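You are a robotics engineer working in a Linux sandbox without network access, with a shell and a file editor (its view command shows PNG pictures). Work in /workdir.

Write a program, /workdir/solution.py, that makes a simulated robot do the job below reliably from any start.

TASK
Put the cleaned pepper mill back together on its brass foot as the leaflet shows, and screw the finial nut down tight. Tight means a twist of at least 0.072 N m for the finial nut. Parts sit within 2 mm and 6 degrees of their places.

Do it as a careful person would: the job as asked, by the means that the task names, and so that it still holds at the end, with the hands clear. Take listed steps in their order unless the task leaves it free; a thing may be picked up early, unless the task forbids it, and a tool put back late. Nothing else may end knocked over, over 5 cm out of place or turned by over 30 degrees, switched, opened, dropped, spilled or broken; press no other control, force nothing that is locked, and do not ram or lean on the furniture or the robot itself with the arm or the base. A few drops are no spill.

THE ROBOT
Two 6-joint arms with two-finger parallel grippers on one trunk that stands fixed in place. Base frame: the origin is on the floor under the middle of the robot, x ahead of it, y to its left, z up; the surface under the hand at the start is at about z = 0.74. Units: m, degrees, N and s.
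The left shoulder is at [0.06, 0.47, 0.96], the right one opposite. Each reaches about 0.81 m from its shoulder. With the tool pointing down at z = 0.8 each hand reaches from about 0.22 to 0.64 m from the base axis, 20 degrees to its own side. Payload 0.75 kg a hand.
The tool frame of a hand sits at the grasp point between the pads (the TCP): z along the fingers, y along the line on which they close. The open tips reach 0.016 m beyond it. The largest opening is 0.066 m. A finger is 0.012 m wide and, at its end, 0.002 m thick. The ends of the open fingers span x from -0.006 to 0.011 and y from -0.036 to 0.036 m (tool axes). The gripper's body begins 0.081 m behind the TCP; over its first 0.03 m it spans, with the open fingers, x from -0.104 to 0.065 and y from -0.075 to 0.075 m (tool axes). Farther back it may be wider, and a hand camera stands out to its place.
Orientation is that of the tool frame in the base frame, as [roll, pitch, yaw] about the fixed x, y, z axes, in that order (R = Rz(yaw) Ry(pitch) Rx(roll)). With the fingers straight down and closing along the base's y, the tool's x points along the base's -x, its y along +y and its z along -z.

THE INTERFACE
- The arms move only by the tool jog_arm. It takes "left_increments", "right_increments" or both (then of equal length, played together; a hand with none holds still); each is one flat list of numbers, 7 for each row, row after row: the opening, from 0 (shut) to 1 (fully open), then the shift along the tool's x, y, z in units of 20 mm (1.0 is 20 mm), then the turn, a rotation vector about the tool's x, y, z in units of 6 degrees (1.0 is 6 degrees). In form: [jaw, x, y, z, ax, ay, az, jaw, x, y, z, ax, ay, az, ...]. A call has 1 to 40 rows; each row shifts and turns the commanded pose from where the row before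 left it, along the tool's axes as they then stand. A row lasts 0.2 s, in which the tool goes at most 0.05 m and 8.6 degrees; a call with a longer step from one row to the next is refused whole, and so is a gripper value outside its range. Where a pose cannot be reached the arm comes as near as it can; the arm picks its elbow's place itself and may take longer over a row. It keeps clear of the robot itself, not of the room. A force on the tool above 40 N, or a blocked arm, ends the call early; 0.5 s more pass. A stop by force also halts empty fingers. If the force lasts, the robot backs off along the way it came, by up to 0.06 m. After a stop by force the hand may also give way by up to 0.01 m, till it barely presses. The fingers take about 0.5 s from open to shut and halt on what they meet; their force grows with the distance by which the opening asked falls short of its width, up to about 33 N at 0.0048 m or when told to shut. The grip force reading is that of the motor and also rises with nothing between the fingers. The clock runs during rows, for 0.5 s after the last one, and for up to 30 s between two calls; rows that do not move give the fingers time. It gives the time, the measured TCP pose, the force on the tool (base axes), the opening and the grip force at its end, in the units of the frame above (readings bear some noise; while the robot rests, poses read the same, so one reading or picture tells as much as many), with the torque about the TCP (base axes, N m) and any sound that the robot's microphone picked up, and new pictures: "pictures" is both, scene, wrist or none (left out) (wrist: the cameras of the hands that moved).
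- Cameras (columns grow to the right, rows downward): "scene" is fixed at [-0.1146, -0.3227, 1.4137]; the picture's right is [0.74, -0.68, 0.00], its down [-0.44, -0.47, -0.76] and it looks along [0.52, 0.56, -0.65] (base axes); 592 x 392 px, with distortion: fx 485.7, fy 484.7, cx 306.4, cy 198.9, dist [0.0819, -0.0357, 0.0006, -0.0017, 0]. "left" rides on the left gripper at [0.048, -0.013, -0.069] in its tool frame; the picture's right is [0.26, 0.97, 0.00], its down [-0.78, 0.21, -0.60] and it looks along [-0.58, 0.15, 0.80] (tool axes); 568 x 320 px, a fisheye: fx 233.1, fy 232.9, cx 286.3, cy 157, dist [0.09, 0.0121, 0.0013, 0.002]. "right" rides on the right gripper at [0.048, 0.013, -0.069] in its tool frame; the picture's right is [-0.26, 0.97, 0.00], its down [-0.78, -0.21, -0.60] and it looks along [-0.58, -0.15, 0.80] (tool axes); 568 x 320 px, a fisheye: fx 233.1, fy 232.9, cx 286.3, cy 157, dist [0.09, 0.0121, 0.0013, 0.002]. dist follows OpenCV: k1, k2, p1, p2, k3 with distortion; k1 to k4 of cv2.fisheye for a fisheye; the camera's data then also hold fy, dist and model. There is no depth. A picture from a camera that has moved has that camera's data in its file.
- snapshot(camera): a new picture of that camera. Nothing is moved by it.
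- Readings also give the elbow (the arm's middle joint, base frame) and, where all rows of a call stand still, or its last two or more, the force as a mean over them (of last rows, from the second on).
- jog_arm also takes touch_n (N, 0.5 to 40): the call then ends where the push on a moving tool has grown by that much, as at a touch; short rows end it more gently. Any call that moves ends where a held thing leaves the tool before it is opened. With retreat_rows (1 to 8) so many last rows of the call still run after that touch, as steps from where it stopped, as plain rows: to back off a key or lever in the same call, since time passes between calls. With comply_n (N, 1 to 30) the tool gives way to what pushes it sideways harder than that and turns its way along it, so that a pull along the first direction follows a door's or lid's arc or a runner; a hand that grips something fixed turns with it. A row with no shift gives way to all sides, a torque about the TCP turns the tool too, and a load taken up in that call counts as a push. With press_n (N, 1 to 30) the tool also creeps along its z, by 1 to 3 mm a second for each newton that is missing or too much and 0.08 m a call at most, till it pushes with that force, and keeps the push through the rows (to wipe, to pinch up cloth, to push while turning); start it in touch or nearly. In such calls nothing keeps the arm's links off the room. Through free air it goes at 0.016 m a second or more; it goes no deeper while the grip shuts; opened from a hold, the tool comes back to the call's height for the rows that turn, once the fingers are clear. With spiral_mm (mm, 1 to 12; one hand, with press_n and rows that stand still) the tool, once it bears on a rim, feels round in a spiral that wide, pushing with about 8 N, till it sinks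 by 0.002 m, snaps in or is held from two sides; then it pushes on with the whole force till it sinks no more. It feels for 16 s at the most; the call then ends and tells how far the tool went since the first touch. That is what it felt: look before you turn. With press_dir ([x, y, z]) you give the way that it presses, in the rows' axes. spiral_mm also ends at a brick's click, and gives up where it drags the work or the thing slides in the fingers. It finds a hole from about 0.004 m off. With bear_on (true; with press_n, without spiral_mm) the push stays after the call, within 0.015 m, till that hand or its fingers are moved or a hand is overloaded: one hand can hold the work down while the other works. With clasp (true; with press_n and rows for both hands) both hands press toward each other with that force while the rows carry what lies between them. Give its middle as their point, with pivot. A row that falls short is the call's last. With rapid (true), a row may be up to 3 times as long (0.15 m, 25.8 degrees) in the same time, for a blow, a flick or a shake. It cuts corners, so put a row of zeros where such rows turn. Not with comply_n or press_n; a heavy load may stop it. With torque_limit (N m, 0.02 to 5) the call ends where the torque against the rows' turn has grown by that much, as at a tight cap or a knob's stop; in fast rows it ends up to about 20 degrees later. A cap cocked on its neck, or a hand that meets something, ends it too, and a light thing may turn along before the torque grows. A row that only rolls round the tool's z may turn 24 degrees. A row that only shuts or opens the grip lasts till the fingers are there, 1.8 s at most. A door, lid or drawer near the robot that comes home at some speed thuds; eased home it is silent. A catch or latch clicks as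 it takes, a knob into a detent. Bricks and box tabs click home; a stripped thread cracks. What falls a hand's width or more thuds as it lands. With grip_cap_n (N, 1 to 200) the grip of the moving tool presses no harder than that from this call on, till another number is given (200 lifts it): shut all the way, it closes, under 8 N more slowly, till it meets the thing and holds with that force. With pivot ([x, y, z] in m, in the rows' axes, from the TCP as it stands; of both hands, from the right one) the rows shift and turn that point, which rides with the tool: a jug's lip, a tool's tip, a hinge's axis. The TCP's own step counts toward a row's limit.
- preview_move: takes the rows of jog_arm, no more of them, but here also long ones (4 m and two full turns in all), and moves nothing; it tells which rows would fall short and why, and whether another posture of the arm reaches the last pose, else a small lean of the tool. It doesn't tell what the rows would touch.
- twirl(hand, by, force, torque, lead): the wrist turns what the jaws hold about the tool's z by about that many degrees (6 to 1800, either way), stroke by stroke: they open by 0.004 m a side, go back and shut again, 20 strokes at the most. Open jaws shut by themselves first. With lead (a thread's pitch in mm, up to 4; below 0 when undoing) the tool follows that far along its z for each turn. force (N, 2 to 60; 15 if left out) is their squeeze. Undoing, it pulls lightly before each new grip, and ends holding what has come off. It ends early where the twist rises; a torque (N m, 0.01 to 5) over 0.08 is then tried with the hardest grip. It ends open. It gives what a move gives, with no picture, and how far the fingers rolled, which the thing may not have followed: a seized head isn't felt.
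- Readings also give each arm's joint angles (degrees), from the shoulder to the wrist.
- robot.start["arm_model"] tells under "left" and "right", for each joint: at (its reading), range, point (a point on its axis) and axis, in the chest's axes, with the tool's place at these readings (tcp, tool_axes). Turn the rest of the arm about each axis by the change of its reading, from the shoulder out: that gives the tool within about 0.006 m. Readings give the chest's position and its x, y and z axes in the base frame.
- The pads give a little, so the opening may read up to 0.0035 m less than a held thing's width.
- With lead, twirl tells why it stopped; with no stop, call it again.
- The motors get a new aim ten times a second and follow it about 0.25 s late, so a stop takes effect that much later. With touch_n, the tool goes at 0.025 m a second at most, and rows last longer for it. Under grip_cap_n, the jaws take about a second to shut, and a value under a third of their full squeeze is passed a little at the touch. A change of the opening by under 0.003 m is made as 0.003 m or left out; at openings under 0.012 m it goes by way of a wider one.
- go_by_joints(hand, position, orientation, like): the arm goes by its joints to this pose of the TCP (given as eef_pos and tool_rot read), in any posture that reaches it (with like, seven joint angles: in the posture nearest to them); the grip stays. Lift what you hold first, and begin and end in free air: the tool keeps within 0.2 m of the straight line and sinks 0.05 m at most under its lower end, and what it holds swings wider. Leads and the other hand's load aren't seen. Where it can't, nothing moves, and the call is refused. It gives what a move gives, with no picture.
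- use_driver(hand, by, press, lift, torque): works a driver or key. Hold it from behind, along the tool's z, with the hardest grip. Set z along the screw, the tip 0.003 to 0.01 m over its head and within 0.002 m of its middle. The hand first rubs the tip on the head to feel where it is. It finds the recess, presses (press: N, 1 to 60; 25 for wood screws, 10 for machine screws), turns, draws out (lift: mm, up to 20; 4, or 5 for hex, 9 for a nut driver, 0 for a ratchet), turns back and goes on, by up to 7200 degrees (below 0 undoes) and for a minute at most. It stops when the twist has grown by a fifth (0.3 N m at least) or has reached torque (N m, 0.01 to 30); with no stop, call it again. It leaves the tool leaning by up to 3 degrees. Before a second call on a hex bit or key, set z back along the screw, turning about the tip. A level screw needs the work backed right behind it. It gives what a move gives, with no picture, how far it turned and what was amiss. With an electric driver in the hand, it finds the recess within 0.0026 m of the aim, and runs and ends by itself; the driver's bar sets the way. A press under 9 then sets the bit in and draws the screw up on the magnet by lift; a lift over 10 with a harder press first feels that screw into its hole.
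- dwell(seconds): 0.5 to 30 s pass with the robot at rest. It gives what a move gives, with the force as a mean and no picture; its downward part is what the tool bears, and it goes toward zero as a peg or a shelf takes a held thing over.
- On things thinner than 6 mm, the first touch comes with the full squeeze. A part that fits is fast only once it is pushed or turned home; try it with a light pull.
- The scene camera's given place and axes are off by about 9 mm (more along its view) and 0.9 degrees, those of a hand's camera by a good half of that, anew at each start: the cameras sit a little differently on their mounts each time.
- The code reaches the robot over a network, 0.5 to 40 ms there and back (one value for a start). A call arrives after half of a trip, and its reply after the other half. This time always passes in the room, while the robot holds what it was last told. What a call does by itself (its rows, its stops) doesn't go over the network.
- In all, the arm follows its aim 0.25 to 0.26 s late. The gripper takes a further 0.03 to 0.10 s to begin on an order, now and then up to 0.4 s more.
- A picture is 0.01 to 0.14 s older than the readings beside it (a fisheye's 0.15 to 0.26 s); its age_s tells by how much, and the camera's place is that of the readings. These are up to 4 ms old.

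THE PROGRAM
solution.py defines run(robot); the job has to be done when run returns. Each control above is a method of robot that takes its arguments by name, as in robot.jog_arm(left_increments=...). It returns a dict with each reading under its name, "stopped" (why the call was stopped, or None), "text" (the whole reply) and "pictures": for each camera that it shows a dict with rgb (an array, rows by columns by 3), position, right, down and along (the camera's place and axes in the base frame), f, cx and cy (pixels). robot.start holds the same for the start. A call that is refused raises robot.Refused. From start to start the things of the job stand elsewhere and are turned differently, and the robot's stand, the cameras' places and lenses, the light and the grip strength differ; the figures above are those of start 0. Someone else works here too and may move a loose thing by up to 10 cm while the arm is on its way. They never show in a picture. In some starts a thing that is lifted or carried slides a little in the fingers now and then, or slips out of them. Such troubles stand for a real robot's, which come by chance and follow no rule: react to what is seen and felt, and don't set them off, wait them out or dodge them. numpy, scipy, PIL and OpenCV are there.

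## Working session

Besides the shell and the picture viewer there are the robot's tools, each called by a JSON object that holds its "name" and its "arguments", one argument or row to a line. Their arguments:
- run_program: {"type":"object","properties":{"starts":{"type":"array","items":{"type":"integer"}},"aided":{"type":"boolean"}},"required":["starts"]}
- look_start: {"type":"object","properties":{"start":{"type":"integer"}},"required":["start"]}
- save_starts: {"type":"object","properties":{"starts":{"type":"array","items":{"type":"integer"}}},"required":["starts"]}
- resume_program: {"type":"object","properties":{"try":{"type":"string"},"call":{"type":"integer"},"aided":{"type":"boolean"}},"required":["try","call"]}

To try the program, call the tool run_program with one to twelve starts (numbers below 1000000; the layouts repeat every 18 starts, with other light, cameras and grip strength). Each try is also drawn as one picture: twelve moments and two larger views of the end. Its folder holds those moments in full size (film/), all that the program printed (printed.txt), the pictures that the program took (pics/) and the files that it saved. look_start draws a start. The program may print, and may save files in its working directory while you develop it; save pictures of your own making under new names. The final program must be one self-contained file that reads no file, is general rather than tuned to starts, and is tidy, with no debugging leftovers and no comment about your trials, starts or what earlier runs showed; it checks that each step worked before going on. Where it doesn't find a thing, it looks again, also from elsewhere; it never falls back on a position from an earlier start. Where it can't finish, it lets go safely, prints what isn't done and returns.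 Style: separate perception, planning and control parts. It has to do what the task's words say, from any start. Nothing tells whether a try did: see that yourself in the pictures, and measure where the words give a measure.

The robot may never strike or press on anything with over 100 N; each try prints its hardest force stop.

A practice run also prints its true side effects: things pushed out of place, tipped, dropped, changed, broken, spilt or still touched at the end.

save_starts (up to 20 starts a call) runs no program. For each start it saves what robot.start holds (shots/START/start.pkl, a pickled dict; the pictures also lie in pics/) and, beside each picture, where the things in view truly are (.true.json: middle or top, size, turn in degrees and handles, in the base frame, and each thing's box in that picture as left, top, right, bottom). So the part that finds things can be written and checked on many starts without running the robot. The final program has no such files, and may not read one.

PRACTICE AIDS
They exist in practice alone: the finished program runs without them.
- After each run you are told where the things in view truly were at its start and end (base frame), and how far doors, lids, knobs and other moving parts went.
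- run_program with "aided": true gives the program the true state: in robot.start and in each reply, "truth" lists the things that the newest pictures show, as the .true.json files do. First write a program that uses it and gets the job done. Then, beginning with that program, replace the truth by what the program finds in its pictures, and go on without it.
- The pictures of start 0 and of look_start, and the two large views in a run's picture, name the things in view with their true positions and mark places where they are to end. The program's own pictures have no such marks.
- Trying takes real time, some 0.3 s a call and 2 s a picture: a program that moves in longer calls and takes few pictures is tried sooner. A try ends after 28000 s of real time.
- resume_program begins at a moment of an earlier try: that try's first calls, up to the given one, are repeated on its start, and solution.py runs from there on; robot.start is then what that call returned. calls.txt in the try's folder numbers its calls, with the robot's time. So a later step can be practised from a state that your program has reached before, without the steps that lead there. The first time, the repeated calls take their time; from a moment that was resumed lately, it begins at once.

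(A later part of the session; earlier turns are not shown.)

```bash
cd /workdir; cat src/e_calibration.py src/f_scene.py src/g_planning.py
```

```text
from d_measure import *
# =====================================================================
# Perception: calibration of the arms from what they see
# =====================================================================

@dataclass(eq=False)
class Mark:
    """A place where a thing stands or stood."""

    place: np.ndarray


@dataclass
class Sighting:
    hand: str
    q: np.ndarray
    ray: np.ndarray         # toward a point of the thing's axis, in the camera's axes
    height: float           # of that point
    mark: Mark
    error: float            # angle


class Calibration:
    """Bundle adjustment: the arms' errors and the marks' places that best explain all sightings."""

    def __init__(self, models):
        self.models, self.sightings = models, []

    def add(self, picture, fit, mark):
        point = fit.place + UP * fit.height
        ray = (point - picture.eye) @ picture.axes
        error = (0.25 + 1.5 / math.sqrt(fit.length) + (1 - fit.share)) / picture.focal[0]
        self.sightings.append(Sighting(picture.model.hand, picture.q, ray / norm(ray), point[2], mark, error))

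    def solve(self, rounds=3, tolerance=1.5):
        """Sightings that are off by much more than `tolerance` times their error count for little."""
        marks = list(dict.fromkeys(s.mark for s in self.sightings))
        spread = ArmModel.SPREAD
        for _ in range(rounds):
            size = 2 * len(spread) + 2 * len(marks)
            prior = np.r_[np.tile(spread, 2), np.full(2 * len(marks), 0.1)] ** -2
            normal = np.diag(prior)
            gradient = prior * np.r_[self.models["left"].errors, self.models["right"].errors, np.zeros(2 * len(marks))]
            for index, hand in enumerate(HANDS):
                sightings = [s for s in self.sightings if s.hand == hand]
                if not sightings:
                    continue
                misses, by_errors, by_place = self.linearise(self.models[hand], sightings)
                slopes = np.zeros((len(sightings), 3, size))
                slopes[..., index * len(spread):(index + 1) * len(spread)] = by_errors
                for slope, sighting, block in zip(slopes, sightings, by_place):
                    first = 2 * len(spread) + 2 * marks.index(sighting.mark)
                    slope[:, first:first + 2] = block
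                weighted = (slopes / (1 + (misses ** 2).sum(1) / tolerance ** 2)[:, None, None]).reshape(-1, size)
                normal += weighted.T @ slopes.reshape(-1, size)
                gradient += weighted.T @ misses.ravel()
            step = -np.linalg.solve(normal, gradient)
            for hand, change in zip(HANDS, step[:2 * len(spread)].reshape(2, -1)):
                self.models[hand].set_errors(self.models[hand].errors + change)
            for mark, change in zip(marks, step[2 * len(spread):].reshape(-1, 2)):
                mark.place = mark.place + [*change, 0]

    @staticmethod
    def linearise(model, sightings):
        """Misses in units of each sighting's error, and their slopes by the arm's errors and by the mark's place."""
        postures, posture_of = np.unique([s.q for s in sightings], axis=0, return_inverse=True)
        points = np.array([at_height(s.mark.place, s.height) for s in sightings])
        rays, errors = np.array([s.ray for s in sightings]), np.array([[s.error] for s in sightings])
        known = model.errors

        def misses(change=0.0, shift=0.0):
            model.set_errors(known + change)
            eyes, axes = (np.array(values)[posture_of.ravel()] for values in zip(*map(model.camera, postures)))
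            local = np.einsum("ni,nij->nj", points + shift - eyes, axes)
            return (local / np.linalg.norm(local, axis=1, keepdims=True) - rays) / errors

        by_errors = np.stack([misses(change=1e-6 * unit) for unit in np.eye(len(known))], -1)
        by_place = np.stack([misses(shift=1e-6 * unit) for unit in np.eye(2, 3)], -1)
        present = misses()
        return present, (by_errors - present[..., None]) / 1e-6, (by_place - present[..., None]) / 1e-6
from e_calibration import *
# =====================================================================
# Perception: the scene
# =====================================================================

class Scene:
    """What is known of the table: the mat, the leaflet, the loose parts and the mill as far as it is built."""

    CELL = 5 * MM
    LEAFLET_WIDTH, LEAFLET_HEIGHT, LEAFLET_LEAN = 0.42, 0.265, 0.4

    def __init__(self, models):
        self.calibration = Calibration(models)
        self.marks = {}             # of the parts that stand on the mat; the foot's is the mill's
        self.built = 1
        self.held = None

    def shape(self, part):
        return mill_shape(self.built) if part is FOOT else part.shape

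    def place(self, part):
        return self.marks[part].place

    @property
    def loose(self):
        return [part for part in [FOOT] + PARTS[self.built:] if part is not self.held]

    def first_sight(self, pictures):
        """Name the parts and calibrate the arms from pictures of the whole table."""
        finds = [(picture, *match) for picture in pictures for match in identify(picture, picture.blobs(), PARTS)]
        while finds:
            groups = [[other for other in finds if other[2] is part and norm(other[3].place - fit.place) < 0.04]
                      for _, _, part, fit in finds]
            group = max(groups, key=lambda group: sum(find[1] for find in group))
            part, mark = group[0][2], Mark(np.median([find[3].place for find in group], axis=0))
            self.marks[part] = mark
            for picture, _, _, fit in group:
                self.calibration.add(picture, fit, mark)
            finds = [find for find in finds if find[2] is not part and norm(find[3].place - mark.place) > part.radius]
        for tolerance in (12, 4, 2):
            self.calibration.solve(3, tolerance)
        for reach in (6 * MM, 3 * MM):
            self.calibration.sightings.clear()
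            for picture in pictures:
                picture.settle()
                self.measure(picture, reach)
            self.calibration.solve()
        self.map_table(pictures)

    def measure(self, picture, reach):
        """Fit the parts that should be in a picture; the good fits serve the calibration."""
        fits = {part: locate(picture, self.shape(part), mark.place, reach) for part, mark in self.marks.items()
                if picture.pixel_size(mark.place) < 2 * MM}
        for part, fit in fits.items():
            if fit.good:
                self.calibration.add(picture, fit, self.marks[part])
        return fits

    def observe(self, picture):
        """Take in a picture: refine the calibration and follow parts that have been moved or were missing."""
        fits = self.measure(picture, 4 * MM)
        standing = [part for part in self.marks if not (part in fits and fits[part].absent)]
        strange = [blob for blob in picture.blobs() if not any(self.covers(picture, part, blob) for part in standing)]
        unseen = [part for part in self.loose if not (part in fits and fits[part].good)]
        for score, part, fit in identify(picture, strange, [part for part in unseen if self.shape(part) is not None]):
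            if fit.share > 0.85 and score > (4 if part in standing else 1.5):
                self.marks[part] = Mark(fit.place)
                self.calibration.add(picture, fit, self.marks[part])
        self.calibration.solve(1)
        picture.settle()

    def covers(self, picture, part, blob):
        """Whether a blob lies where a part should show."""
        heights = np.arange(0, SHAFT_TOP if part is FOOT else part.height, 4 * MM)
        axis = self.place(part) + heights[:, None] * UP
        distances = np.linalg.norm(picture.project(axis) - blob.pixel, axis=1) * [picture.pixel_size(point) for point in axis]
        return (distances < np.where(heights < self.shape(part).height, part.radius, 0) + 6 * MM).any()

    def renew(self, part, place=None):
        """A part has been touched, so older sightings no longer tell where it is."""
        self.marks[part] = Mark(at_height(self.place(part) if place is None else place, TABLE))

    def map_table(self, pictures):
        """Find the mat's extent and the leaflet, which hides an oblong of it."""
        self.xs, self.ys = (np.arange(low - 0.05, high + 0.05, self.CELL) for low, high in WORK_AREA.T)
        cells = grid(self.xs, self.ys, [TABLE])
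        views, hits = np.zeros((2, len(cells)))
        for picture in pictures:
            picture.settle()
            shown = picture.shows(cells)
            views, hits = views + shown, hits + shown * sample(picture.mat.astype(np.float32), picture.project(cells))
        mat = (hits > 0.2 * views + 0.3).reshape(len(self.xs), -1).astype(np.float32)
        half = round(self.LEAFLET_WIDTH / 2 / self.CELL)
        pattern = np.ones((21, 2 * half + 11), np.float32)
        pattern[10:, 5:-5] = -1
        row, column = np.unravel_index(cv2.filter2D(mat - 0.4, -1, pattern).argmax(), mat.shape)
        self.leaflet = np.array([self.xs[row], self.ys[column]])        # middle of its front edge
        whole = cv2.morphologyEx(mat.astype(np.uint8), cv2.MORPH_CLOSE, np.ones((19, 19), np.uint8), borderValue=0)
        self.margins = cv2.distanceTransform(whole, cv2.DIST_L2, 5) * self.CELL

    def margin(self, point):
        """How far a point lies inside the mat."""
        return self.margins[np.abs(self.xs - point[0]).argmin(), np.abs(self.ys - point[1]).argmin()]
from f_scene import *
# =====================================================================
# Planning: how to stand at a part, which way to go, where to build
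# =====================================================================

TRAVEL_HEIGHT = 0.96
LOWEST_ON_SHAFT = 0.802         # with the tool any lower, the shaft would meet the gripper's body
PAD_MIDDLE = 4 * MM             # tool x
TILTS = (0, 10, -10, 20, -20, 30, -30)      # degrees by which a hand may lean to reach a part
PARKING = {"left": np.array([0.33, 0.50, 1.04]), "right": np.array([0.33, -0.47, 1.04])}

# Boxes round the gripper's rail, motor, wrist and camera: low and high corners in tool axes (mm).
GRIPPER_BOXES = np.array([[(-24, -80, -105), (24, 80, -76)], [(-118, -24, -142), (-60, 24, -92)],
                          [(-60, -28, -200), (28, 28, -100)], [(24, -28, -100), (65, 28, -55)]]) * MM


@dataclass
class Stance:
    """How a hand stands to take a part or to let it go."""

    hand: str
    point: np.ndarray
    axes: np.ndarray
    spot: np.ndarray        # middle of the part's underside, in tool axes
    room: float             # least distance between the gripper and other things
    merit: float


def opening(part):
    return min(0.066, max(part.width + 0.018, 0.032))


def gripper_boxes(gap):
    boxes = list(GRIPPER_BOXES)
    for front, back in itertools.pairwise(np.array([16, 8, -2, -14, -28, -44, -76]) * MM):
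        taper = min(1, (FINGER_END - back) / 0.06)
        low, high = (-2 * MM - 0.026 * taper, gap / 2, back), (0.01 + 0.018 * taper, gap / 2 + 3 * MM + 0.027 * taper, front)
        boxes += [(low, high), np.sort(np.array([low, high]) * [1, -1, 1], axis=0)]
    return np.array(boxes)


def room(obstacles, boxes, poses):
    """Least distance, up to 0.05 m, between points and boxes that ride on the tool through the poses."""
    least = 0.05
    for point, axes in poses:
        local = (obstacles - point) @ axes
        local = local[((local > boxes[:, 0].min(0) - least) & (local < boxes[:, 1].max(0) + least)).all(1), None]
        least = np.maximum(boxes[:, 0] - local, local - boxes[:, 1]).max(2).min(initial=least)
    return least


class Planner:
    def __init__(self, scene, models):
        self.scene, self.models = scene, models

    # ----- obstacles and reach

    def obstacles(self, without=None, mill=None, built=None):
        """Points on all that a gripper must keep clear of; the mill may be thought of elsewhere or further built."""
        scene = self.scene
        front, middle = scene.leaflet
        z, y = grid(np.arange(0, scene.LEAFLET_HEIGHT + 0.01, 0.01), np.linspace(-0.5, 0.5, 43) * (scene.LEAFLET_WIDTH + 0.02)).T
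        points = [np.c_[front + scene.LEAFLET_LEAN * z, middle + y, TABLE + z],
                  grid([0.168], np.arange(-0.6, 0.6, 0.015), [0.77, 0.8, 0.825])]
        points += [cylinder(at_height(SHOULDER[hand], 0.83), 0.055, 0.17) for hand in HANDS]
        for part, mark in scene.marks.items():
            if part is FOOT and without is not FOOT:
                place = mark.place if mill is None else mill
                points.append(cylinder(place, 4 * MM, SHAFT_TOP))
                points += [cylinder(place, p.radius, p.seat + p.height) for p in PARTS[:built or scene.built]]
            elif part is not without and part not in PARTS[:built or 0]:
                points.append(cylinder(mark.place, part.radius, part.height))
        return np.concatenate(points)

    def above(self, hand, point, axes):
        """Where the tool gets to the travelling height: straight above the point or, at a stretch, further in."""
        model = self.models[hand]
        bearing, distance = model.polar(point)
        for inward in np.arange(0, 0.2, 0.01):
            top = model.from_polar(bearing, distance - inward, max(point[2], TRAVEL_HEIGHT))
            if model.joints(top, axes, 2 * DEG) is not None:
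                return top
        return None

    def way_up(self, hand, point, axes, clear=0.05):
        """Corners of the way from a point straight up by `clear` and on to the travelling height; None if out of reach."""
        corners = [point, point + UP * clear]
        if any(self.models[hand].joints(corner, axes, 3 * DEG) is None for corner in corners):
            return None
        top = self.above(hand, corners[1], axes)
        return None if top is None else corners + [top]

    def builds(self, hand, place):
        """Whether a hand can put parts on a mill at this place."""
        model = self.models[hand]
        axes = tool_axes(model.polar(place)[0])
        return model.polar(place)[1] > 0.28 and model.joints(at_height(place, TRAVEL_HEIGHT), axes, 5 * DEG) is not None

    def builders(self):
        return [hand for hand in HANDS if self.builds(hand, self.scene.place(FOOT))]

    # ----- stances

    def stance(self, hand, place, choices, gap, obstacles):
        """The best of some (axes, spot) for standing at a place; None if none is in reach."""
        bearing, distance = self.models[hand].polar(place)
        boxes, best = gripper_boxes(gap), None
        obstacles = obstacles[np.hypot(*(obstacles - place)[:, :2].T) < 0.22]
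        for axes, spot in choices:
            way = self.way_up(hand, place - axes @ spot, axes)
            if way is None:
                continue
            points = [*np.linspace(way[0], way[1], 3), *np.linspace(way[1], way[2], 5)[1:]]
            free = room(obstacles, boxes, [(point, axes) for point in points])
            yaw, tilt = yaw_and_tilt(axes)
            merit = (min(free, 0.008) + 0.3 * min(free, 0.02) - 1.2 * MM * abs(wrap(yaw - bearing)) - 0.008 * abs(tilt)
                     - 0.03 * max(0, distance - 0.5))
            if best is None or merit > best.merit:
                best = Stance(hand, way[0], axes, spot, free, merit)
        return best

    def yaws(self, hand, place):
        return self.models[hand].polar(place)[0] + np.arange(-165, 166, 15) * DEG

    def grasp(self, part, place, hands, tilts=(0,), obstacles=None):
        """The best stance for taking a part from a place; None if there is no safe one."""
        obstacles = self.obstacles(without=part) if obstacles is None else obstacles
        end = np.array([1 * MM if part is NUT else PAD_MIDDLE, 0, FINGER_END])
        stances = []
        for hand, tilt in itertools.product(hands, np.array(tilts) * DEG):
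            spot = end - tool_axes(0, tilt).T @ UP * (part.grip + 3 * MM * abs(math.sin(tilt)))
            choices = [(tool_axes(yaw, tilt), spot) for yaw in self.yaws(hand, place)]
            stances.append(self.stance(hand, place, choices, opening(part), obstacles))
        return max((s for s in stances if s and s.room > 3 * MM), key=lambda s: s.merit, default=None)

    def setting(self, part, place, held):
        """The best stance for setting a part down as it is held; None if there is no safe one."""
        tilt = yaw_and_tilt(held.axes)[1]
        choices = [(tool_axes(yaw, tilt), held.spot) for yaw in self.yaws(held.hand, place)]
        best = self.stance(held.hand, place, choices, opening(part), self.obstacles(without=part))
        return best if best and best.room > 5 * MM else None

    def threading(self, hand, part, spot):
        """Tool axes for putting a part on the shaft, with room to twist it."""
        place, boxes = self.scene.place(FOOT), gripper_boxes(opening(part))
        obstacles, bearing = self.obstacles(without=FOOT), self.models[hand].polar(place)[0]
        point = at_height(place, max(LOWEST_ON_SHAFT, TABLE + part.seat + spot[2]))
        twists = np.linspace(-60, 60, 7) * DEG if part.keyed else [0]
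        return max((tool_axes(bearing + turn * DEG) for turn in sorted(range(-105, 106, 15), key=abs)),
                   key=lambda axes: min(0.02, room(obstacles, boxes, [(point, rot_z(t) @ axes) for t in twists])))

    # ----- places

    def open_places(self, part, spacing=0.02):
        """Places on the mat where a part could stand, and how far each is from the nearest other thing."""
        scene = self.scene
        places = grid(*[np.arange(low, high, spacing) for low, high in WORK_AREA.T], [TABLE])
        places = places[[scene.margin(place) > part.radius + 0.02 for place in places]]
        apart = [np.linalg.norm(places - mark.place, axis=1) - other.radius - part.radius - 0.03 * (other is FOOT)
                 for other, mark in scene.marks.items() if other is not part]
        return places, np.min(apart, axis=0, initial=1)

    def foot_move(self):
        """A stance for taking the foot and the place to build at; None if the foot's own place serves best."""
        scene, here = self.scene, self.scene.place(FOOT)
        takers = {part: {hand for hand in HANDS if self.grasp(part, mark.place, [hand], obstacles=self.obstacles(part, here + UP))}
                  for part, mark in scene.marks.items() if part is not FOOT}

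        def cost(place):
            hands = {hand for hand in HANDS if self.builds(hand, place)}
            beside_leaflet = abs(place[1] - scene.leaflet[1]) > scene.LEAFLET_WIDTH / 2 + 0.14
            if not hands or place[0] < 0.24 or place[0] > scene.leaflet[0] - 0.06 and not beside_leaflet:
                return math.inf
            crowding = sum(max(0, 0.085 + part.radius - norm(scene.place(part) - place)) for part in takers) / 0.03
            stretch = sum(max(0, self.models[hand].polar(place)[1] - 0.48) for hand in hands) / 0.3
            return sum(not hands & able for able in takers.values()) + crowding + stretch + 2.5 * (place is not here)

        places, apart = self.open_places(FOOT, 0.01)
        stances = [self.grasp(FOOT, here, [hand], TILTS) for hand in HANDS]
        stances = sorted(filter(None, stances), key=lambda stance: -stance.merit)
        for site in sorted([here, *places[apart > 0.02]], key=cost):
            if cost(site) == math.inf:
                break
            if site is here:
                return None
            for stance in stances:
                setting = self.builds(stance.hand, site) and self.setting(FOOT, site, stance)
                if setting and setting.room > 0.012:
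                    return stance, site
        raise Trouble("there is no place to build at")

    def handover(self, part, held):
        """A stance that sets a held part down where a building hand can take it upright; None if there is none."""
        places, apart = self.open_places(part)
        builders = self.builders()

        def merit(index):
            distances = [self.models[hand].polar(places[index])[1] for hand in (held.hand, *builders)]
            stretch = max(0, distances[0] - 0.5) + max(0, min(distances[1:]) - 0.5)
            return min(apart[index], 0.05) - 0.3 * stretch - 0.02 * norm(places[index] - held.point)

        for index in sorted(np.flatnonzero(apart > 0.015), key=merit, reverse=True)[:60]:
            setting = self.setting(part, places[index], held)
            again = setting and self.grasp(part, places[index], builders)
            if again and again.room > 6 * MM:
                return setting
        return None

    # ----- ways

    def route(self, hand, start, start_axes, goal, axes, load=None):
        """Poses that lead up to the travelling height, round the shoulder and down to the goal.

        load: the part that is carried and its spot
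        """
        model, boxes = self.models[hand], gripper_boxes(0.066)
        if load:
            part, spot = load
            boxes = np.concatenate([boxes, [spot + [(-part.radius, -part.radius, -part.height), (part.radius, part.radius, 0)]]])
        tops = self.above(hand, start, start_axes), self.above(hand, goal, axes)
        if tops[0] is None or tops[1] is None:
            raise Trouble("a place is out of the %s arm's reach" % hand)
        ends = []
        for top, (yaw, tilt) in zip(tops, map(yaw_and_tilt, (start_axes, axes))):
            bearing, distance = model.polar(top)
            ends.append(np.array([bearing, distance, top[2], wrap(yaw - bearing), tilt]))
        obstacles, ways = self.obstacles(), []
        for limit in (1.0, 0.45, 0.35):
            corners = [ends[0], *[np.minimum(end, [9, limit, 9, 9, 9]) for end in ends], ends[1]]
            steps = np.concatenate([np.linspace(a, b, 10) for a, b in itertools.pairwise(corners)])
            poses = [(model.from_polar(*step[:3]), tool_axes(step[0] + step[3], step[4])) for step in steps]
            if all(model.joints(*pose) is not None for pose in poses):
                ways.append((min(0.02, room(obstacles, boxes, poses)), limit, poses))
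        if not ways:
            raise Trouble("no way is open to the %s arm" % hand)
        return max(ways)[2] + [(goal, axes)]
```

```bash
cd /workdir; cat src/h_arm.py src/i_job.py
```

```text
from g_planning import *
# =====================================================================
# Control: one arm
# =====================================================================

ROLL = np.eye(6)[5]


class Arm:
    """Moves one arm in the calibrated frame, leading its soft joints by their sag and friction."""

    FULL_GAP = 0.066
    STIFFNESS = 220.0       # of shoulder and elbow, N m per radian

    def __init__(self, robot, hand):
        self.robot, self.hand = robot, hand
        self.read(robot.start)
        camera, (point, axes) = robot.start["pictures"][hand], forward(hand, self.q)
        self.model = ArmModel(hand, axes.T @ (camera["position"] - point),
                              axes.T @ np.column_stack([camera[name] for name in ("right", "down", "along")]))
        self.jaw = 1.0
        self.aim = self.q + self.lag(self.q)[0]
        self.ways = np.zeros(6)     # the direction in which each joint last moved

    # ----- readings

    def read(self, reply):
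        self.reply = reply
        axes = Rotation.from_euler("xyz", reply[self.hand + "_tool_rot"], degrees=True).as_matrix()
        q = inverse(self.hand, np.array(reply[self.hand + "_eef_pos"]), axes)
        self.q = self.q if q is None else q
        self.gap = reply[self.hand + "_finger_gap"]

    @property
    def pose(self):
        return self.model.tool(self.q)

    def place_of(self, spot, q=None):
        point, axes = self.model.tool(self.q if q is None else q)
        return point + axes @ spot

    def picture(self):
        return Picture(self.robot.snapshot(camera=self.hand)["pictures"][self.hand], self.model, self.q, self.gap)

    # ----- commands

    @staticmethod
    def lag(q):
        """By how much the command leads a resting joint: the middle and half the width of its dead band."""
        forearm = FOREARM * math.sin(q[1] + q[2]) + 0.08 * math.sin(q[1] + q[2] + q[4])
        levers = np.array([0, 1.3 * (rot_y(q[1]) @ UPPER_ARM)[0] + forearm, forearm, 0, 0, 0])
        return -2.1 * DEG * levers, (np.array([0.26, 0.05, 0.13, 0.15, 0.15, 0.3]) + 1.35 * np.abs(levers)) * DEG

    def sync(self):
        """In free air, set the robot's command to the aim kept here, from which it slowly drifts."""
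        point, axes = forward(self.hand, self.aim)
        angles = Rotation.from_matrix(axes).as_euler("xyz", degrees=True)
        self.read(self.robot.go_by_joints(hand=self.hand, position=point.tolist(), orientation=angles.tolist(),
                                          like=[float(angle) for angle in self.reply[self.hand + "_joint angles"]]))

    def rows(self, start, end):
        """Rows of jog_arm that take the command from one set of joint angles to another."""
        (point, axes), (next_point, next_axes) = forward(self.hand, start), forward(self.hand, end)
        shift, turn = axes.T @ (next_point - point) / 0.02, rotation_vector(axes.T @ next_axes) / (6 * DEG)
        if norm(shift) > 2.4 or norm(turn) > (3.9 if np.array_equal(start[:5], end[:5]) else 1.4):
            return self.rows(start, (start + end) / 2) + self.rows((start + end) / 2, end)
        return [[self.jaw, *shift, *turn]]

    def send(self, aims, rest=1, **options):
        """Run the command through these joint angles and rest for some rows; raises Trouble at a stop."""
        aims = [self.aim, *aims]
        rows = [row for pair in itertools.pairwise(aims) for row in self.rows(*pair)] + [[self.jaw] + [0] * 6] * rest
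        self.aim = aims[-1]
        for first in range(0, len(rows), 40):
            flat = [float(value) for row in rows[first:first + 40] for value in row]
            self.read(self.robot.jog_arm(**{self.hand + "_increments": flat}, pictures="none", **options))
            if self.reply["stopped"] or "out of reach" in self.reply["text"]:
                self.aim, self.ways = self.q + self.lag(self.q)[0], np.zeros(6)
                raise Trouble("the %s arm stopped: %s" % (self.hand, self.reply["stopped"] or "out of reach"))

    def follow(self, path, rest=1, steady=False):
        """Move the joints along a path; those that it leaves where they are keep their command.

        steady: a joint that goes on as it last went keeps the lead that it has now, which is finer in free air
        """
        sag, friction = self.lag(self.q)
        surplus = steady * np.clip(self.aim - self.q - sag - self.ways * friction, -0.5 * DEG, 0.5 * DEG)
        aims, aim, last = [], self.aim, self.q
        for q in path:
            sag, friction = self.lag(q)
            moves = np.abs(q - last) > 0.05 * DEG
            ways = np.where(moves, np.sign(q - last), self.ways)
            surplus, self.ways = surplus * (ways == self.ways), ways
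            aim, last = np.where(moves, q + sag + ways * friction + surplus, aim), np.where(moves, q, last)
            aims.append(aim)
        self.send(aims, rest)

    def relax(self):
        """Stop pushing."""
        self.ways = np.zeros(6)
        self.send([self.q + self.lag(self.q)[0]])

    def push(self, force):
        """Press straight down on what the tool rests on."""
        sag, friction = self.lag(self.q)
        tool = forward(self.hand, self.q)[0]
        elbow = (rot_y(self.q[1]) @ UPPER_ARM)[0]
        reach = self.model.polar(tool)[1]
        lead = sag + np.array([0, 1, 1, 0, 0, 0]) * friction + np.array([0, reach, reach - elbow, 0, 0, 0]) * force / self.STIFFNESS
        self.send(np.linspace(self.aim, self.q + lead, 5)[1:])

    def roll(self, angle):
        """Roll the wrist to this angle while the arm keeps its push; gives the twist that it then reads."""
        turns = np.linspace(0, angle - self.aim[5], math.ceil(abs(angle - self.aim[5]) / (14 * DEG)) + 1)[1:]
        self.ways[5] = np.sign(angle - self.aim[5])
        self.send([self.aim + turn * ROLL for turn in turns], rest=2)
        return self.reply[self.hand + "_ft_torque"][2]

    def grip(self, force):
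        self.jaw = 0.0
        self.send([], rest=4, grip_cap_n=force)

    def open(self, gap):
        self.jaw = min(1.0, gap / self.FULL_GAP)
        self.send([], rest=2)

    # ----- moves

    def joint_path(self, poses, step):
        """Joint angles along straight lines through the poses, in even steps."""
        poses = [self.pose, *poses]
        turns = [rotation_vector(a.T @ b) for (_, a), (_, b) in itertools.pairwise(poses)]
        lengths = [max(norm(b[0] - a[0]) / step, norm(turn) / (6.5 * DEG), 1e-9) for a, b, turn in zip(poses, poses[1:], turns)]
        ends = np.cumsum(lengths)
        path = []
        for reached in np.linspace(0, ends[-1], math.ceil(ends[-1]) + 1)[1:]:
            leg = min(np.searchsorted(ends, reached), len(ends) - 1)
            share = 1 - (ends[leg] - reached) / lengths[leg]
            (point, axes), (next_point, _) = poses[leg:leg + 2]
            path.append(self.model.joints(point + (next_point - point) * share, axes @ rotation(turns[leg] * share), -DEG))
        if any(q is None for q in path):
            raise Trouble("a move leaves the %s arm's reach" % self.hand)
        return path

    def move(self, poses, step=0.03, rest=1):
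        self.follow(self.joint_path(poses, step), rest)

    def line(self, point, axes=None, step=0.015, rest=1):
        self.move([(point, self.pose[1] if axes is None else axes)], step, rest)

    def steered(self, q, target, spot):
        """Joint angles like q whose wrist brings a spot of the tool over the target and keeps the tool's heading."""
        place, axes = self.place_of(spot, q), self.model.tool(q)[1]
        slopes = []
        for nudge in 1e-4 * np.eye(6)[3:]:
            point, turned = self.model.tool(q + nudge)
            slopes.append([*(point + turned @ spot - place)[:2], rotation_vector(turned @ axes.T)[2]])
        return q + np.r_[0, 0, 0, np.linalg.solve(np.transpose(slopes) / 1e-4, [*(target - place)[:2], 0])]

    def trim(self, target, spot, tolerance, tries=4):
        """Bring a spot of the tool over the target by the wrist, whose steps are the finest."""
        for _ in range(tries):
            if norm((target - self.place_of(spot))[:2]) < tolerance:
                break
            self.follow([self.steered(self.q, target, spot)], steady=True)

    def sink(self, target, spot, steady=False):
        """Move a spot of the tool down to the target, steering by the wrist; gives the height that it lacks."""
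        point, axes = self.pose
        path = self.joint_path([(point + UP * (target - self.place_of(spot))[2], axes)], 4 * MM)
        self.follow([self.steered(q, target, spot) for q in path], steady=steady)
        return (self.place_of(spot) - target)[2]

    def wiggle(self, target, spot, radius, twists):
        """Shake a spot of the tool round the target and roll through the twists, while the arm keeps its push."""
        shakes = [radius * np.array([math.cos(2.4 * i), math.sin(2.4 * i), 0]) for i in range(len(twists) - 1)] + [0]
        self.follow([self.steered(self.q + ROLL * twist, target + shake, spot) for twist, shake in zip(twists, shakes)])
from h_arm import *
# =====================================================================
# Control: the job
# =====================================================================

# Poses (x, y, z, yaw and tilt in degrees) from which the hands' cameras cover the table.
VIEWS = {"left": [(0.36, 0.38, 0.95, 45, -10), (0.44, 0.36, 0.96, 30, -5), (0.44, 0.22, 0.95, 45, -10),
                  (0.44, 0.12, 0.95, -45, 10), (0.37, 0.05, 0.95, 45, -10), (0.28, 0.05, 0.94, 0, -10),
                  (0.26, 0.22, 0.97, 0, -10), (0.36, 0.28, 0.93, -85, -10)],
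         "right": [(0.38, -0.14, 0.95, -60, -10), (0.44, -0.12, 0.96, -30, -10), (0.26, -0.04, 0.95, 0, -10),
                   (0.38, -0.05, 0.95, 20, 15), (0.44, -0.14, 0.97, 45, -10), (0.36, -0.14, 0.93, 85, -10)]}


class Job:
    TRIES = 6
    GRIP_FORCE, HARDEST_GRIP = 22, 60
    STROKE, STROKES = 160 * DEG, 14         # the wrist rolls this far to each side; so many times at most

    def __init__(self, robot):
        self.arms = {hand: Arm(robot, hand) for hand in HANDS}
        models = {hand: arm.model for hand, arm in self.arms.items()}
        self.scene = Scene(models)
        self.planner = Planner(self.scene, models)
        self.arm = None         # the arm at work; the other one is parked
        self.hold = None        # the stance in which it holds scene.held
        self.turns, self.twists, self.push = 0.0, [], 8     # the nut's turns, the twists read in them, the push for the last

    def run(self):
        self.survey()
        self.insist(self.place_foot)
        while self.scene.built < len(PARTS):
            self.insist(self.fit, PARTS[self.scene.built])
        self.insist(self.tighten)
        self.inspect()
        self.park()

    def insist(self, step, *arguments):
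        for _ in range(self.TRIES):
            try:
                return step(*arguments)
            except Trouble as trouble:
                print("Trying again, since", trouble)
                self.recover()
        raise Trouble("%s failed %d times" % (step.__name__, self.TRIES))

    def recover(self):
        arm = self.arm
        point, axes = arm.pose
        if self.scene.held and not self.still_held():
            self.scene.held = None
        if not self.scene.held:
            arm.open(max(arm.gap, 0.02) + 0.012)
        arm.line(self.planner.above(arm.hand, point, axes), step=0.01)
        arm.sync()

    # ----- moving about

    def use(self, hand):
        if self.arm is not self.arms[hand]:
            self.park()
            self.arm = self.arms[hand]
        return self.arm

    def park(self):
        if self.arm:
            self.go(PARKING[self.arm.hand], DOWN)
            self.arm = None

    def go(self, point, axes):
        load = self.scene.held and (self.scene.held, self.hold.spot)
        *way, goal = self.planner.route(self.arm.hand, *self.arm.pose, point, axes, load)
        self.arm.move(way)
        self.arm.sync()
        self.check_hold()
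        self.arm.move([goal], rest=2)
        self.check_hold()

    def still_held(self):
        return self.arm.gap > self.scene.held.width * 0.6

    def check_hold(self):
        if self.scene.held and not self.still_held():
            raise Trouble("the %s has left the fingers" % self.scene.held.name)

    # ----- looking

    def survey(self):
        for arm in self.arms.values():
            arm.sync()
            arm.move([(at_height(arm.pose[0], 1.04), arm.pose[1]), (PARKING[arm.hand], DOWN)], step=0.04)
        pictures = []
        for hand, arm in self.arms.items():
            for *point, yaw, tilt in VIEWS[hand]:
                arm.line(np.array(point), tool_axes(yaw * DEG, tilt * DEG), step=0.04, rest=2)
                pictures.append(arm.picture())
            fingers = [pictures[-1]]
            for gap in (0.046, 0.03, 0.017):
                arm.open(gap)
                fingers.append(arm.picture())
            arm.model.mount_at = arm.model.mount_at + find_mount(fingers)[0]
            arm.model.set_errors(arm.model.errors)
            arm.jaw = 1.0
            arm.move([(at_height(arm.pose[0], 0.97), arm.pose[1]), (PARKING[hand], DOWN)], step=0.04)
        for picture in pictures:
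            picture.settle()
        self.scene.first_sight(pictures)
        for part in PARTS:
            self.find(part)

    def look(self):
        picture, part = self.arm.picture(), self.scene.held
        if part:
            picture.hide(cylinder(self.arm.place_of(self.hold.spot) - UP * 2 * MM, part.radius + 2 * MM, part.height + 3 * MM))
        self.scene.observe(picture)
        return picture

    def find(self, part):
        """Make sure that a part's place is known, looking the table over if it isn't."""
        for hand in sorted(HANDS, key=lambda hand: self.arms[hand] is not self.arm)[:1 if self.scene.held else 2]:
            for *point, yaw, tilt in VIEWS[hand]:
                if part in self.scene.marks:
                    return
                self.use(hand).jaw = 0.0 if self.scene.held else 1.0
                self.go(np.array(point), tool_axes(yaw * DEG, tilt * DEG))
                self.look()
        if part not in self.scene.marks:
            raise Trouble("the %s is not to be seen" % part.name)

    def sight(self, part, expected):
        """Where a part stands that should be close below the hand."""
        picture = self.look()
        fit = locate(picture, self.scene.shape(part), self.scene.place(part), 9 * MM)
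        if fit.absent:
            del self.scene.marks[part]
        if fit.absent or norm(fit.place - expected) > 8 * MM:
            raise Trouble("the %s is not where it was" % part.name)
        return fit.place

    # ----- taking and setting down

    def take(self, part, stance):
        arm, axes = self.use(stance.hand), stance.axes
        arm.jaw = opening(part) / arm.FULL_GAP
        self.go(stance.point + UP * 0.05, axes)
        place = self.sight(part, stance.point + axes @ stance.spot)
        arm.line(place + UP * 0.014 - axes @ stance.spot, axes, step=0.012, rest=2)
        place = self.sight(part, place)
        self.close_on(part, place, stance.spot)
        fit = locate(arm.picture(), part.shape, place, 3 * MM)
        point, axes = arm.pose
        self.hold = Stance(arm.hand, point, stance.axes, axes.T @ (fit.place - point), stance.room, stance.merit)
        self.scene.held = part
        del self.scene.marks[part]
        arm.line(point + UP * 0.05, step=0.01)
        self.check_hold()

    def close_on(self, part, place, spot, force=GRIP_FORCE):
        """From a little above, bring the open fingers round a part and grip it."""
        arm = self.arm
        target, end = place + UP * part.grip, spot + arm.pose[1].T @ UP * part.grip
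        arm.trim(target, end, 1.2 * MM, 2)
        lack = arm.sink(target + UP * 3 * MM, end) + 3 * MM
        for _ in range(4):
            if 1.2 * MM < lack < 8 * MM:
                lack = arm.sink(target, end, steady=True)
        if abs(lack) > 3 * MM:
            raise Trouble("the fingers don't get down round the %s" % part.name)
        arm.trim(target, end, 0.8 * MM)
        arm.grip(force)
        if abs(arm.gap - part.width) > 3 * MM:
            raise Trouble("the fingers have missed the %s" % part.name)

    def set_down(self, stance):
        arm, part = self.arm, self.scene.held
        place = stance.point + stance.axes @ stance.spot
        self.go(stance.point + UP * 0.05, stance.axes)
        arm.line(stance.point + UP * 0.01, stance.axes, step=0.012)
        arm.sink(arm.place_of(stance.spot) * [1, 1, 0] + UP * (TABLE - 3 * MM), stance.spot)
        self.scene.renew(part, arm.place_of(stance.spot))
        self.let_go()
        arm.line(arm.pose[0] + UP * 0.05, step=0.012, rest=2)
        self.look()

    def let_go(self):
        self.arm.relax()
        self.arm.open(opening(self.scene.held))
        self.scene.held = None

    def fetch(self, part):
        """Get a part into a hand that can put it on the mill, upright."""
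        for _ in range(3):
            self.find(part)
            place, builders = self.scene.place(part), self.planner.builders()
            stance = self.planner.grasp(part, place, builders)
            if stance:
                return self.take(part, stance)
            stance = self.planner.grasp(part, place, HANDS, TILTS)
            if not stance:
                raise Trouble("no hand can get at the %s" % part.name)
            self.take(part, stance)
            setting = self.planner.handover(part, self.hold)
            if not setting:
                raise Trouble("there is no room for the %s" % part.name)
            self.set_down(setting)

    # ----- building

    def place_foot(self):
        self.find(FOOT)
        move = self.planner.foot_move()
        if move:
            stance, site = move
            self.take(FOOT, stance)
            self.set_down(self.planner.setting(FOOT, site, self.hold))

    def fit(self, part):
        if not self.scene.held:
            self.fetch(part)
        self.find(FOOT)
        self.thread(part)
        if part is NUT:
            self.stroke()
        self.let_go()
        self.scene.built += 1
        self.scene.renew(FOOT)
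        if part is not NUT:
            self.inspect()

    def inspect(self):
        arm = self.arm
        arm.line(at_height(arm.pose[0], 0.92), step=0.015, rest=2)
        self.look()
        bearing, distance = arm.model.polar(self.scene.place(FOOT))
        arm.jaw = 1.0
        arm.line(arm.model.from_polar(bearing, max(distance - 0.1, 0.2), 0.91), tool_axes(bearing), step=0.03, rest=2)
        self.look()

    def thread(self, part):
        """Put the held part over the shaft and bring it as far down as the hand can go."""
        arm, scene, spot = self.arm, self.scene, self.hold.spot
        axes = self.planner.threading(arm.hand, part, spot)
        if part is NUT:
            axes = tool_axes(arm.model.polar(scene.place(FOOT))[0] + self.STROKE)
        self.go(scene.place(FOOT) + UP * (SHAFT_TOP + 0.022) - axes @ (spot + [part.radius, 0, 0]), axes)
        self.sight(FOOT, scene.place(FOOT))
        arm.line(scene.place(FOOT) + UP * (SHAFT_TOP + 0.018) - axes @ spot, axes, rest=2)
        picture = arm.picture()
        spot = arm.pose[1].T @ (locate(picture, part.shape, arm.place_of(spot), 3 * MM).place - arm.pose[0])
        shaft = scene.place(FOOT)
        arm.trim(shaft, spot, 1.5 * MM, 1)
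        arm.sink(shaft + UP * (SHAFT_TOP + 7 * MM), spot)
        arm.trim(shaft, spot, 0.6 * MM)
        rest = NUT_RESTS if part is NUT else part.seat
        lowest = max(rest, LOWEST_ON_SHAFT - TABLE - spot[2])

        def height():
            return arm.place_of(spot)[2] - TABLE

        while height() > lowest + 2.5 * MM:
            goal = max(height() - (9 * MM if height() > 0.1 else 14 * MM), lowest - (5 * MM if lowest == rest else 0))
            arm.sink(shaft + UP * goal, spot)
            before = height()
            if before > max(goal + 4.5 * MM, lowest + 2.5 * MM):
                for radius, twists in self.shakes(part, before):
                    arm.wiggle(shaft, spot, radius, twists)
                    if height() < before - 2.5 * MM:
                        break
                else:
                    raise Trouble("the %s sticks %.0f mm above its place" % (part.name, (height() - rest) / MM))
        if lowest == rest:
            arm.sink(shaft + UP * (height() - 6 * MM), spot)
            arm.wiggle(shaft, spot, 1.2 * MM, 3 * DEG * np.sin(np.arange(9) * math.pi / 4))

    @staticmethod
    def shakes(part, height):
        """Radii and twists with which to work a part past what holds it up at this height."""
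        if part.keyed and abs(height - SHAFT_SQUARE) < 5 * MM:
            yield 1.0 * MM, np.linspace(0, 20, 12) * DEG
            yield 1.0 * MM, np.linspace(0, 25, 14) * DEG
            for _ in range(4):
                yield 1.2 * MM, np.linspace(0, -25, 14) * DEG
            for _ in range(4):
                yield 1.8 * MM, np.linspace(0, 25, 14) * DEG
        else:
            for radius in (1.2, 2.0, 2.8):
                yield radius * MM, 4 * DEG * np.sin(np.arange(13) * math.pi / 4)

    # ----- the nut

    def tighten(self):
        """Turn the nut stroke by stroke till the wrist feels that it is tight."""
        arm, scene = self.arm, self.scene
        self.find(FOOT)
        place = scene.place(FOOT)
        axes = tool_axes(arm.model.polar(place)[0] + self.STROKE)
        spot = np.array([0.7 * MM, 0, FINGER_END + NUT.grip])
        arm.jaw = opening(NUT) / arm.FULL_GAP
        self.go(place + UP * (SHAFT_TOP + 0.02) - axes @ spot, axes)
        place = self.sight(FOOT, place)
        for _ in range(self.STROKES):
            place = at_height(place, TABLE + max(NUT.seat, NUT_RESTS - PITCH * self.turns))
            arm.line(place + UP * 8 * MM - axes @ spot, axes, rest=2)
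            fit = locate(arm.picture(), NUT.shape, place, 6 * MM)
            if fit.absent:
                raise Trouble("the %s is not on the shaft" % NUT.name)
            self.close_on(NUT, fit.place, spot, self.HARDEST_GRIP)
            tight = self.stroke()
            place = arm.place_of(spot)
            scene.renew(FOOT, place)
            arm.relax()
            arm.open(opening(NUT))
            if tight:
                return
            arm.roll(self.STROKE)
            arm.sync()
        raise Trouble("the %s doesn't get tight" % NUT.name)

    def stroke(self):
        """Turn the held nut once through the wrist's range; tells whether it is tight.

        The mill stands free, so the twist is limited by its friction on the mat, which grows with the push.
        """
        arm, risen = self.arm, []
        arm.push(self.push if len(self.twists) > 16 else 4)
        while arm.aim[5] > -self.STROKE + 10 * DEG:
            start = arm.aim[5]
            twist = arm.roll(max(start - (20 if risen else 80) * DEG, -self.STROKE))
            self.turns += (start - arm.aim[5]) / (2 * math.pi)
            print("turns %.1f twist %.2f" % (self.turns, twist), arm.reply[arm.hand + "_ft_force"][2], arm.place_of(np.array([0, 0, FINGER_END])) * 1e3)
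            if arm.place_of([0, 0, FINGER_END])[2] < TABLE + NUT.seat + 1 * MM:
                return False
            rise = twist - np.median(self.twists[:16]) if len(self.twists) >= 8 else 0
            self.twists.append(twist)
            risen = risen + [rise] if np.mean(risen + [rise]) > 0.045 else []
            if len(risen) == 4:
                if np.mean(risen) > 1.4 * TIGHT:
                    print("The nut is tight with a twist of about %.2f N m." % np.mean(risen))
                    return True
                self.push, risen = min(self.push + 2, 14), []
                arm.push(self.push)
        return False


def run(robot):
    Job(robot).run()
```

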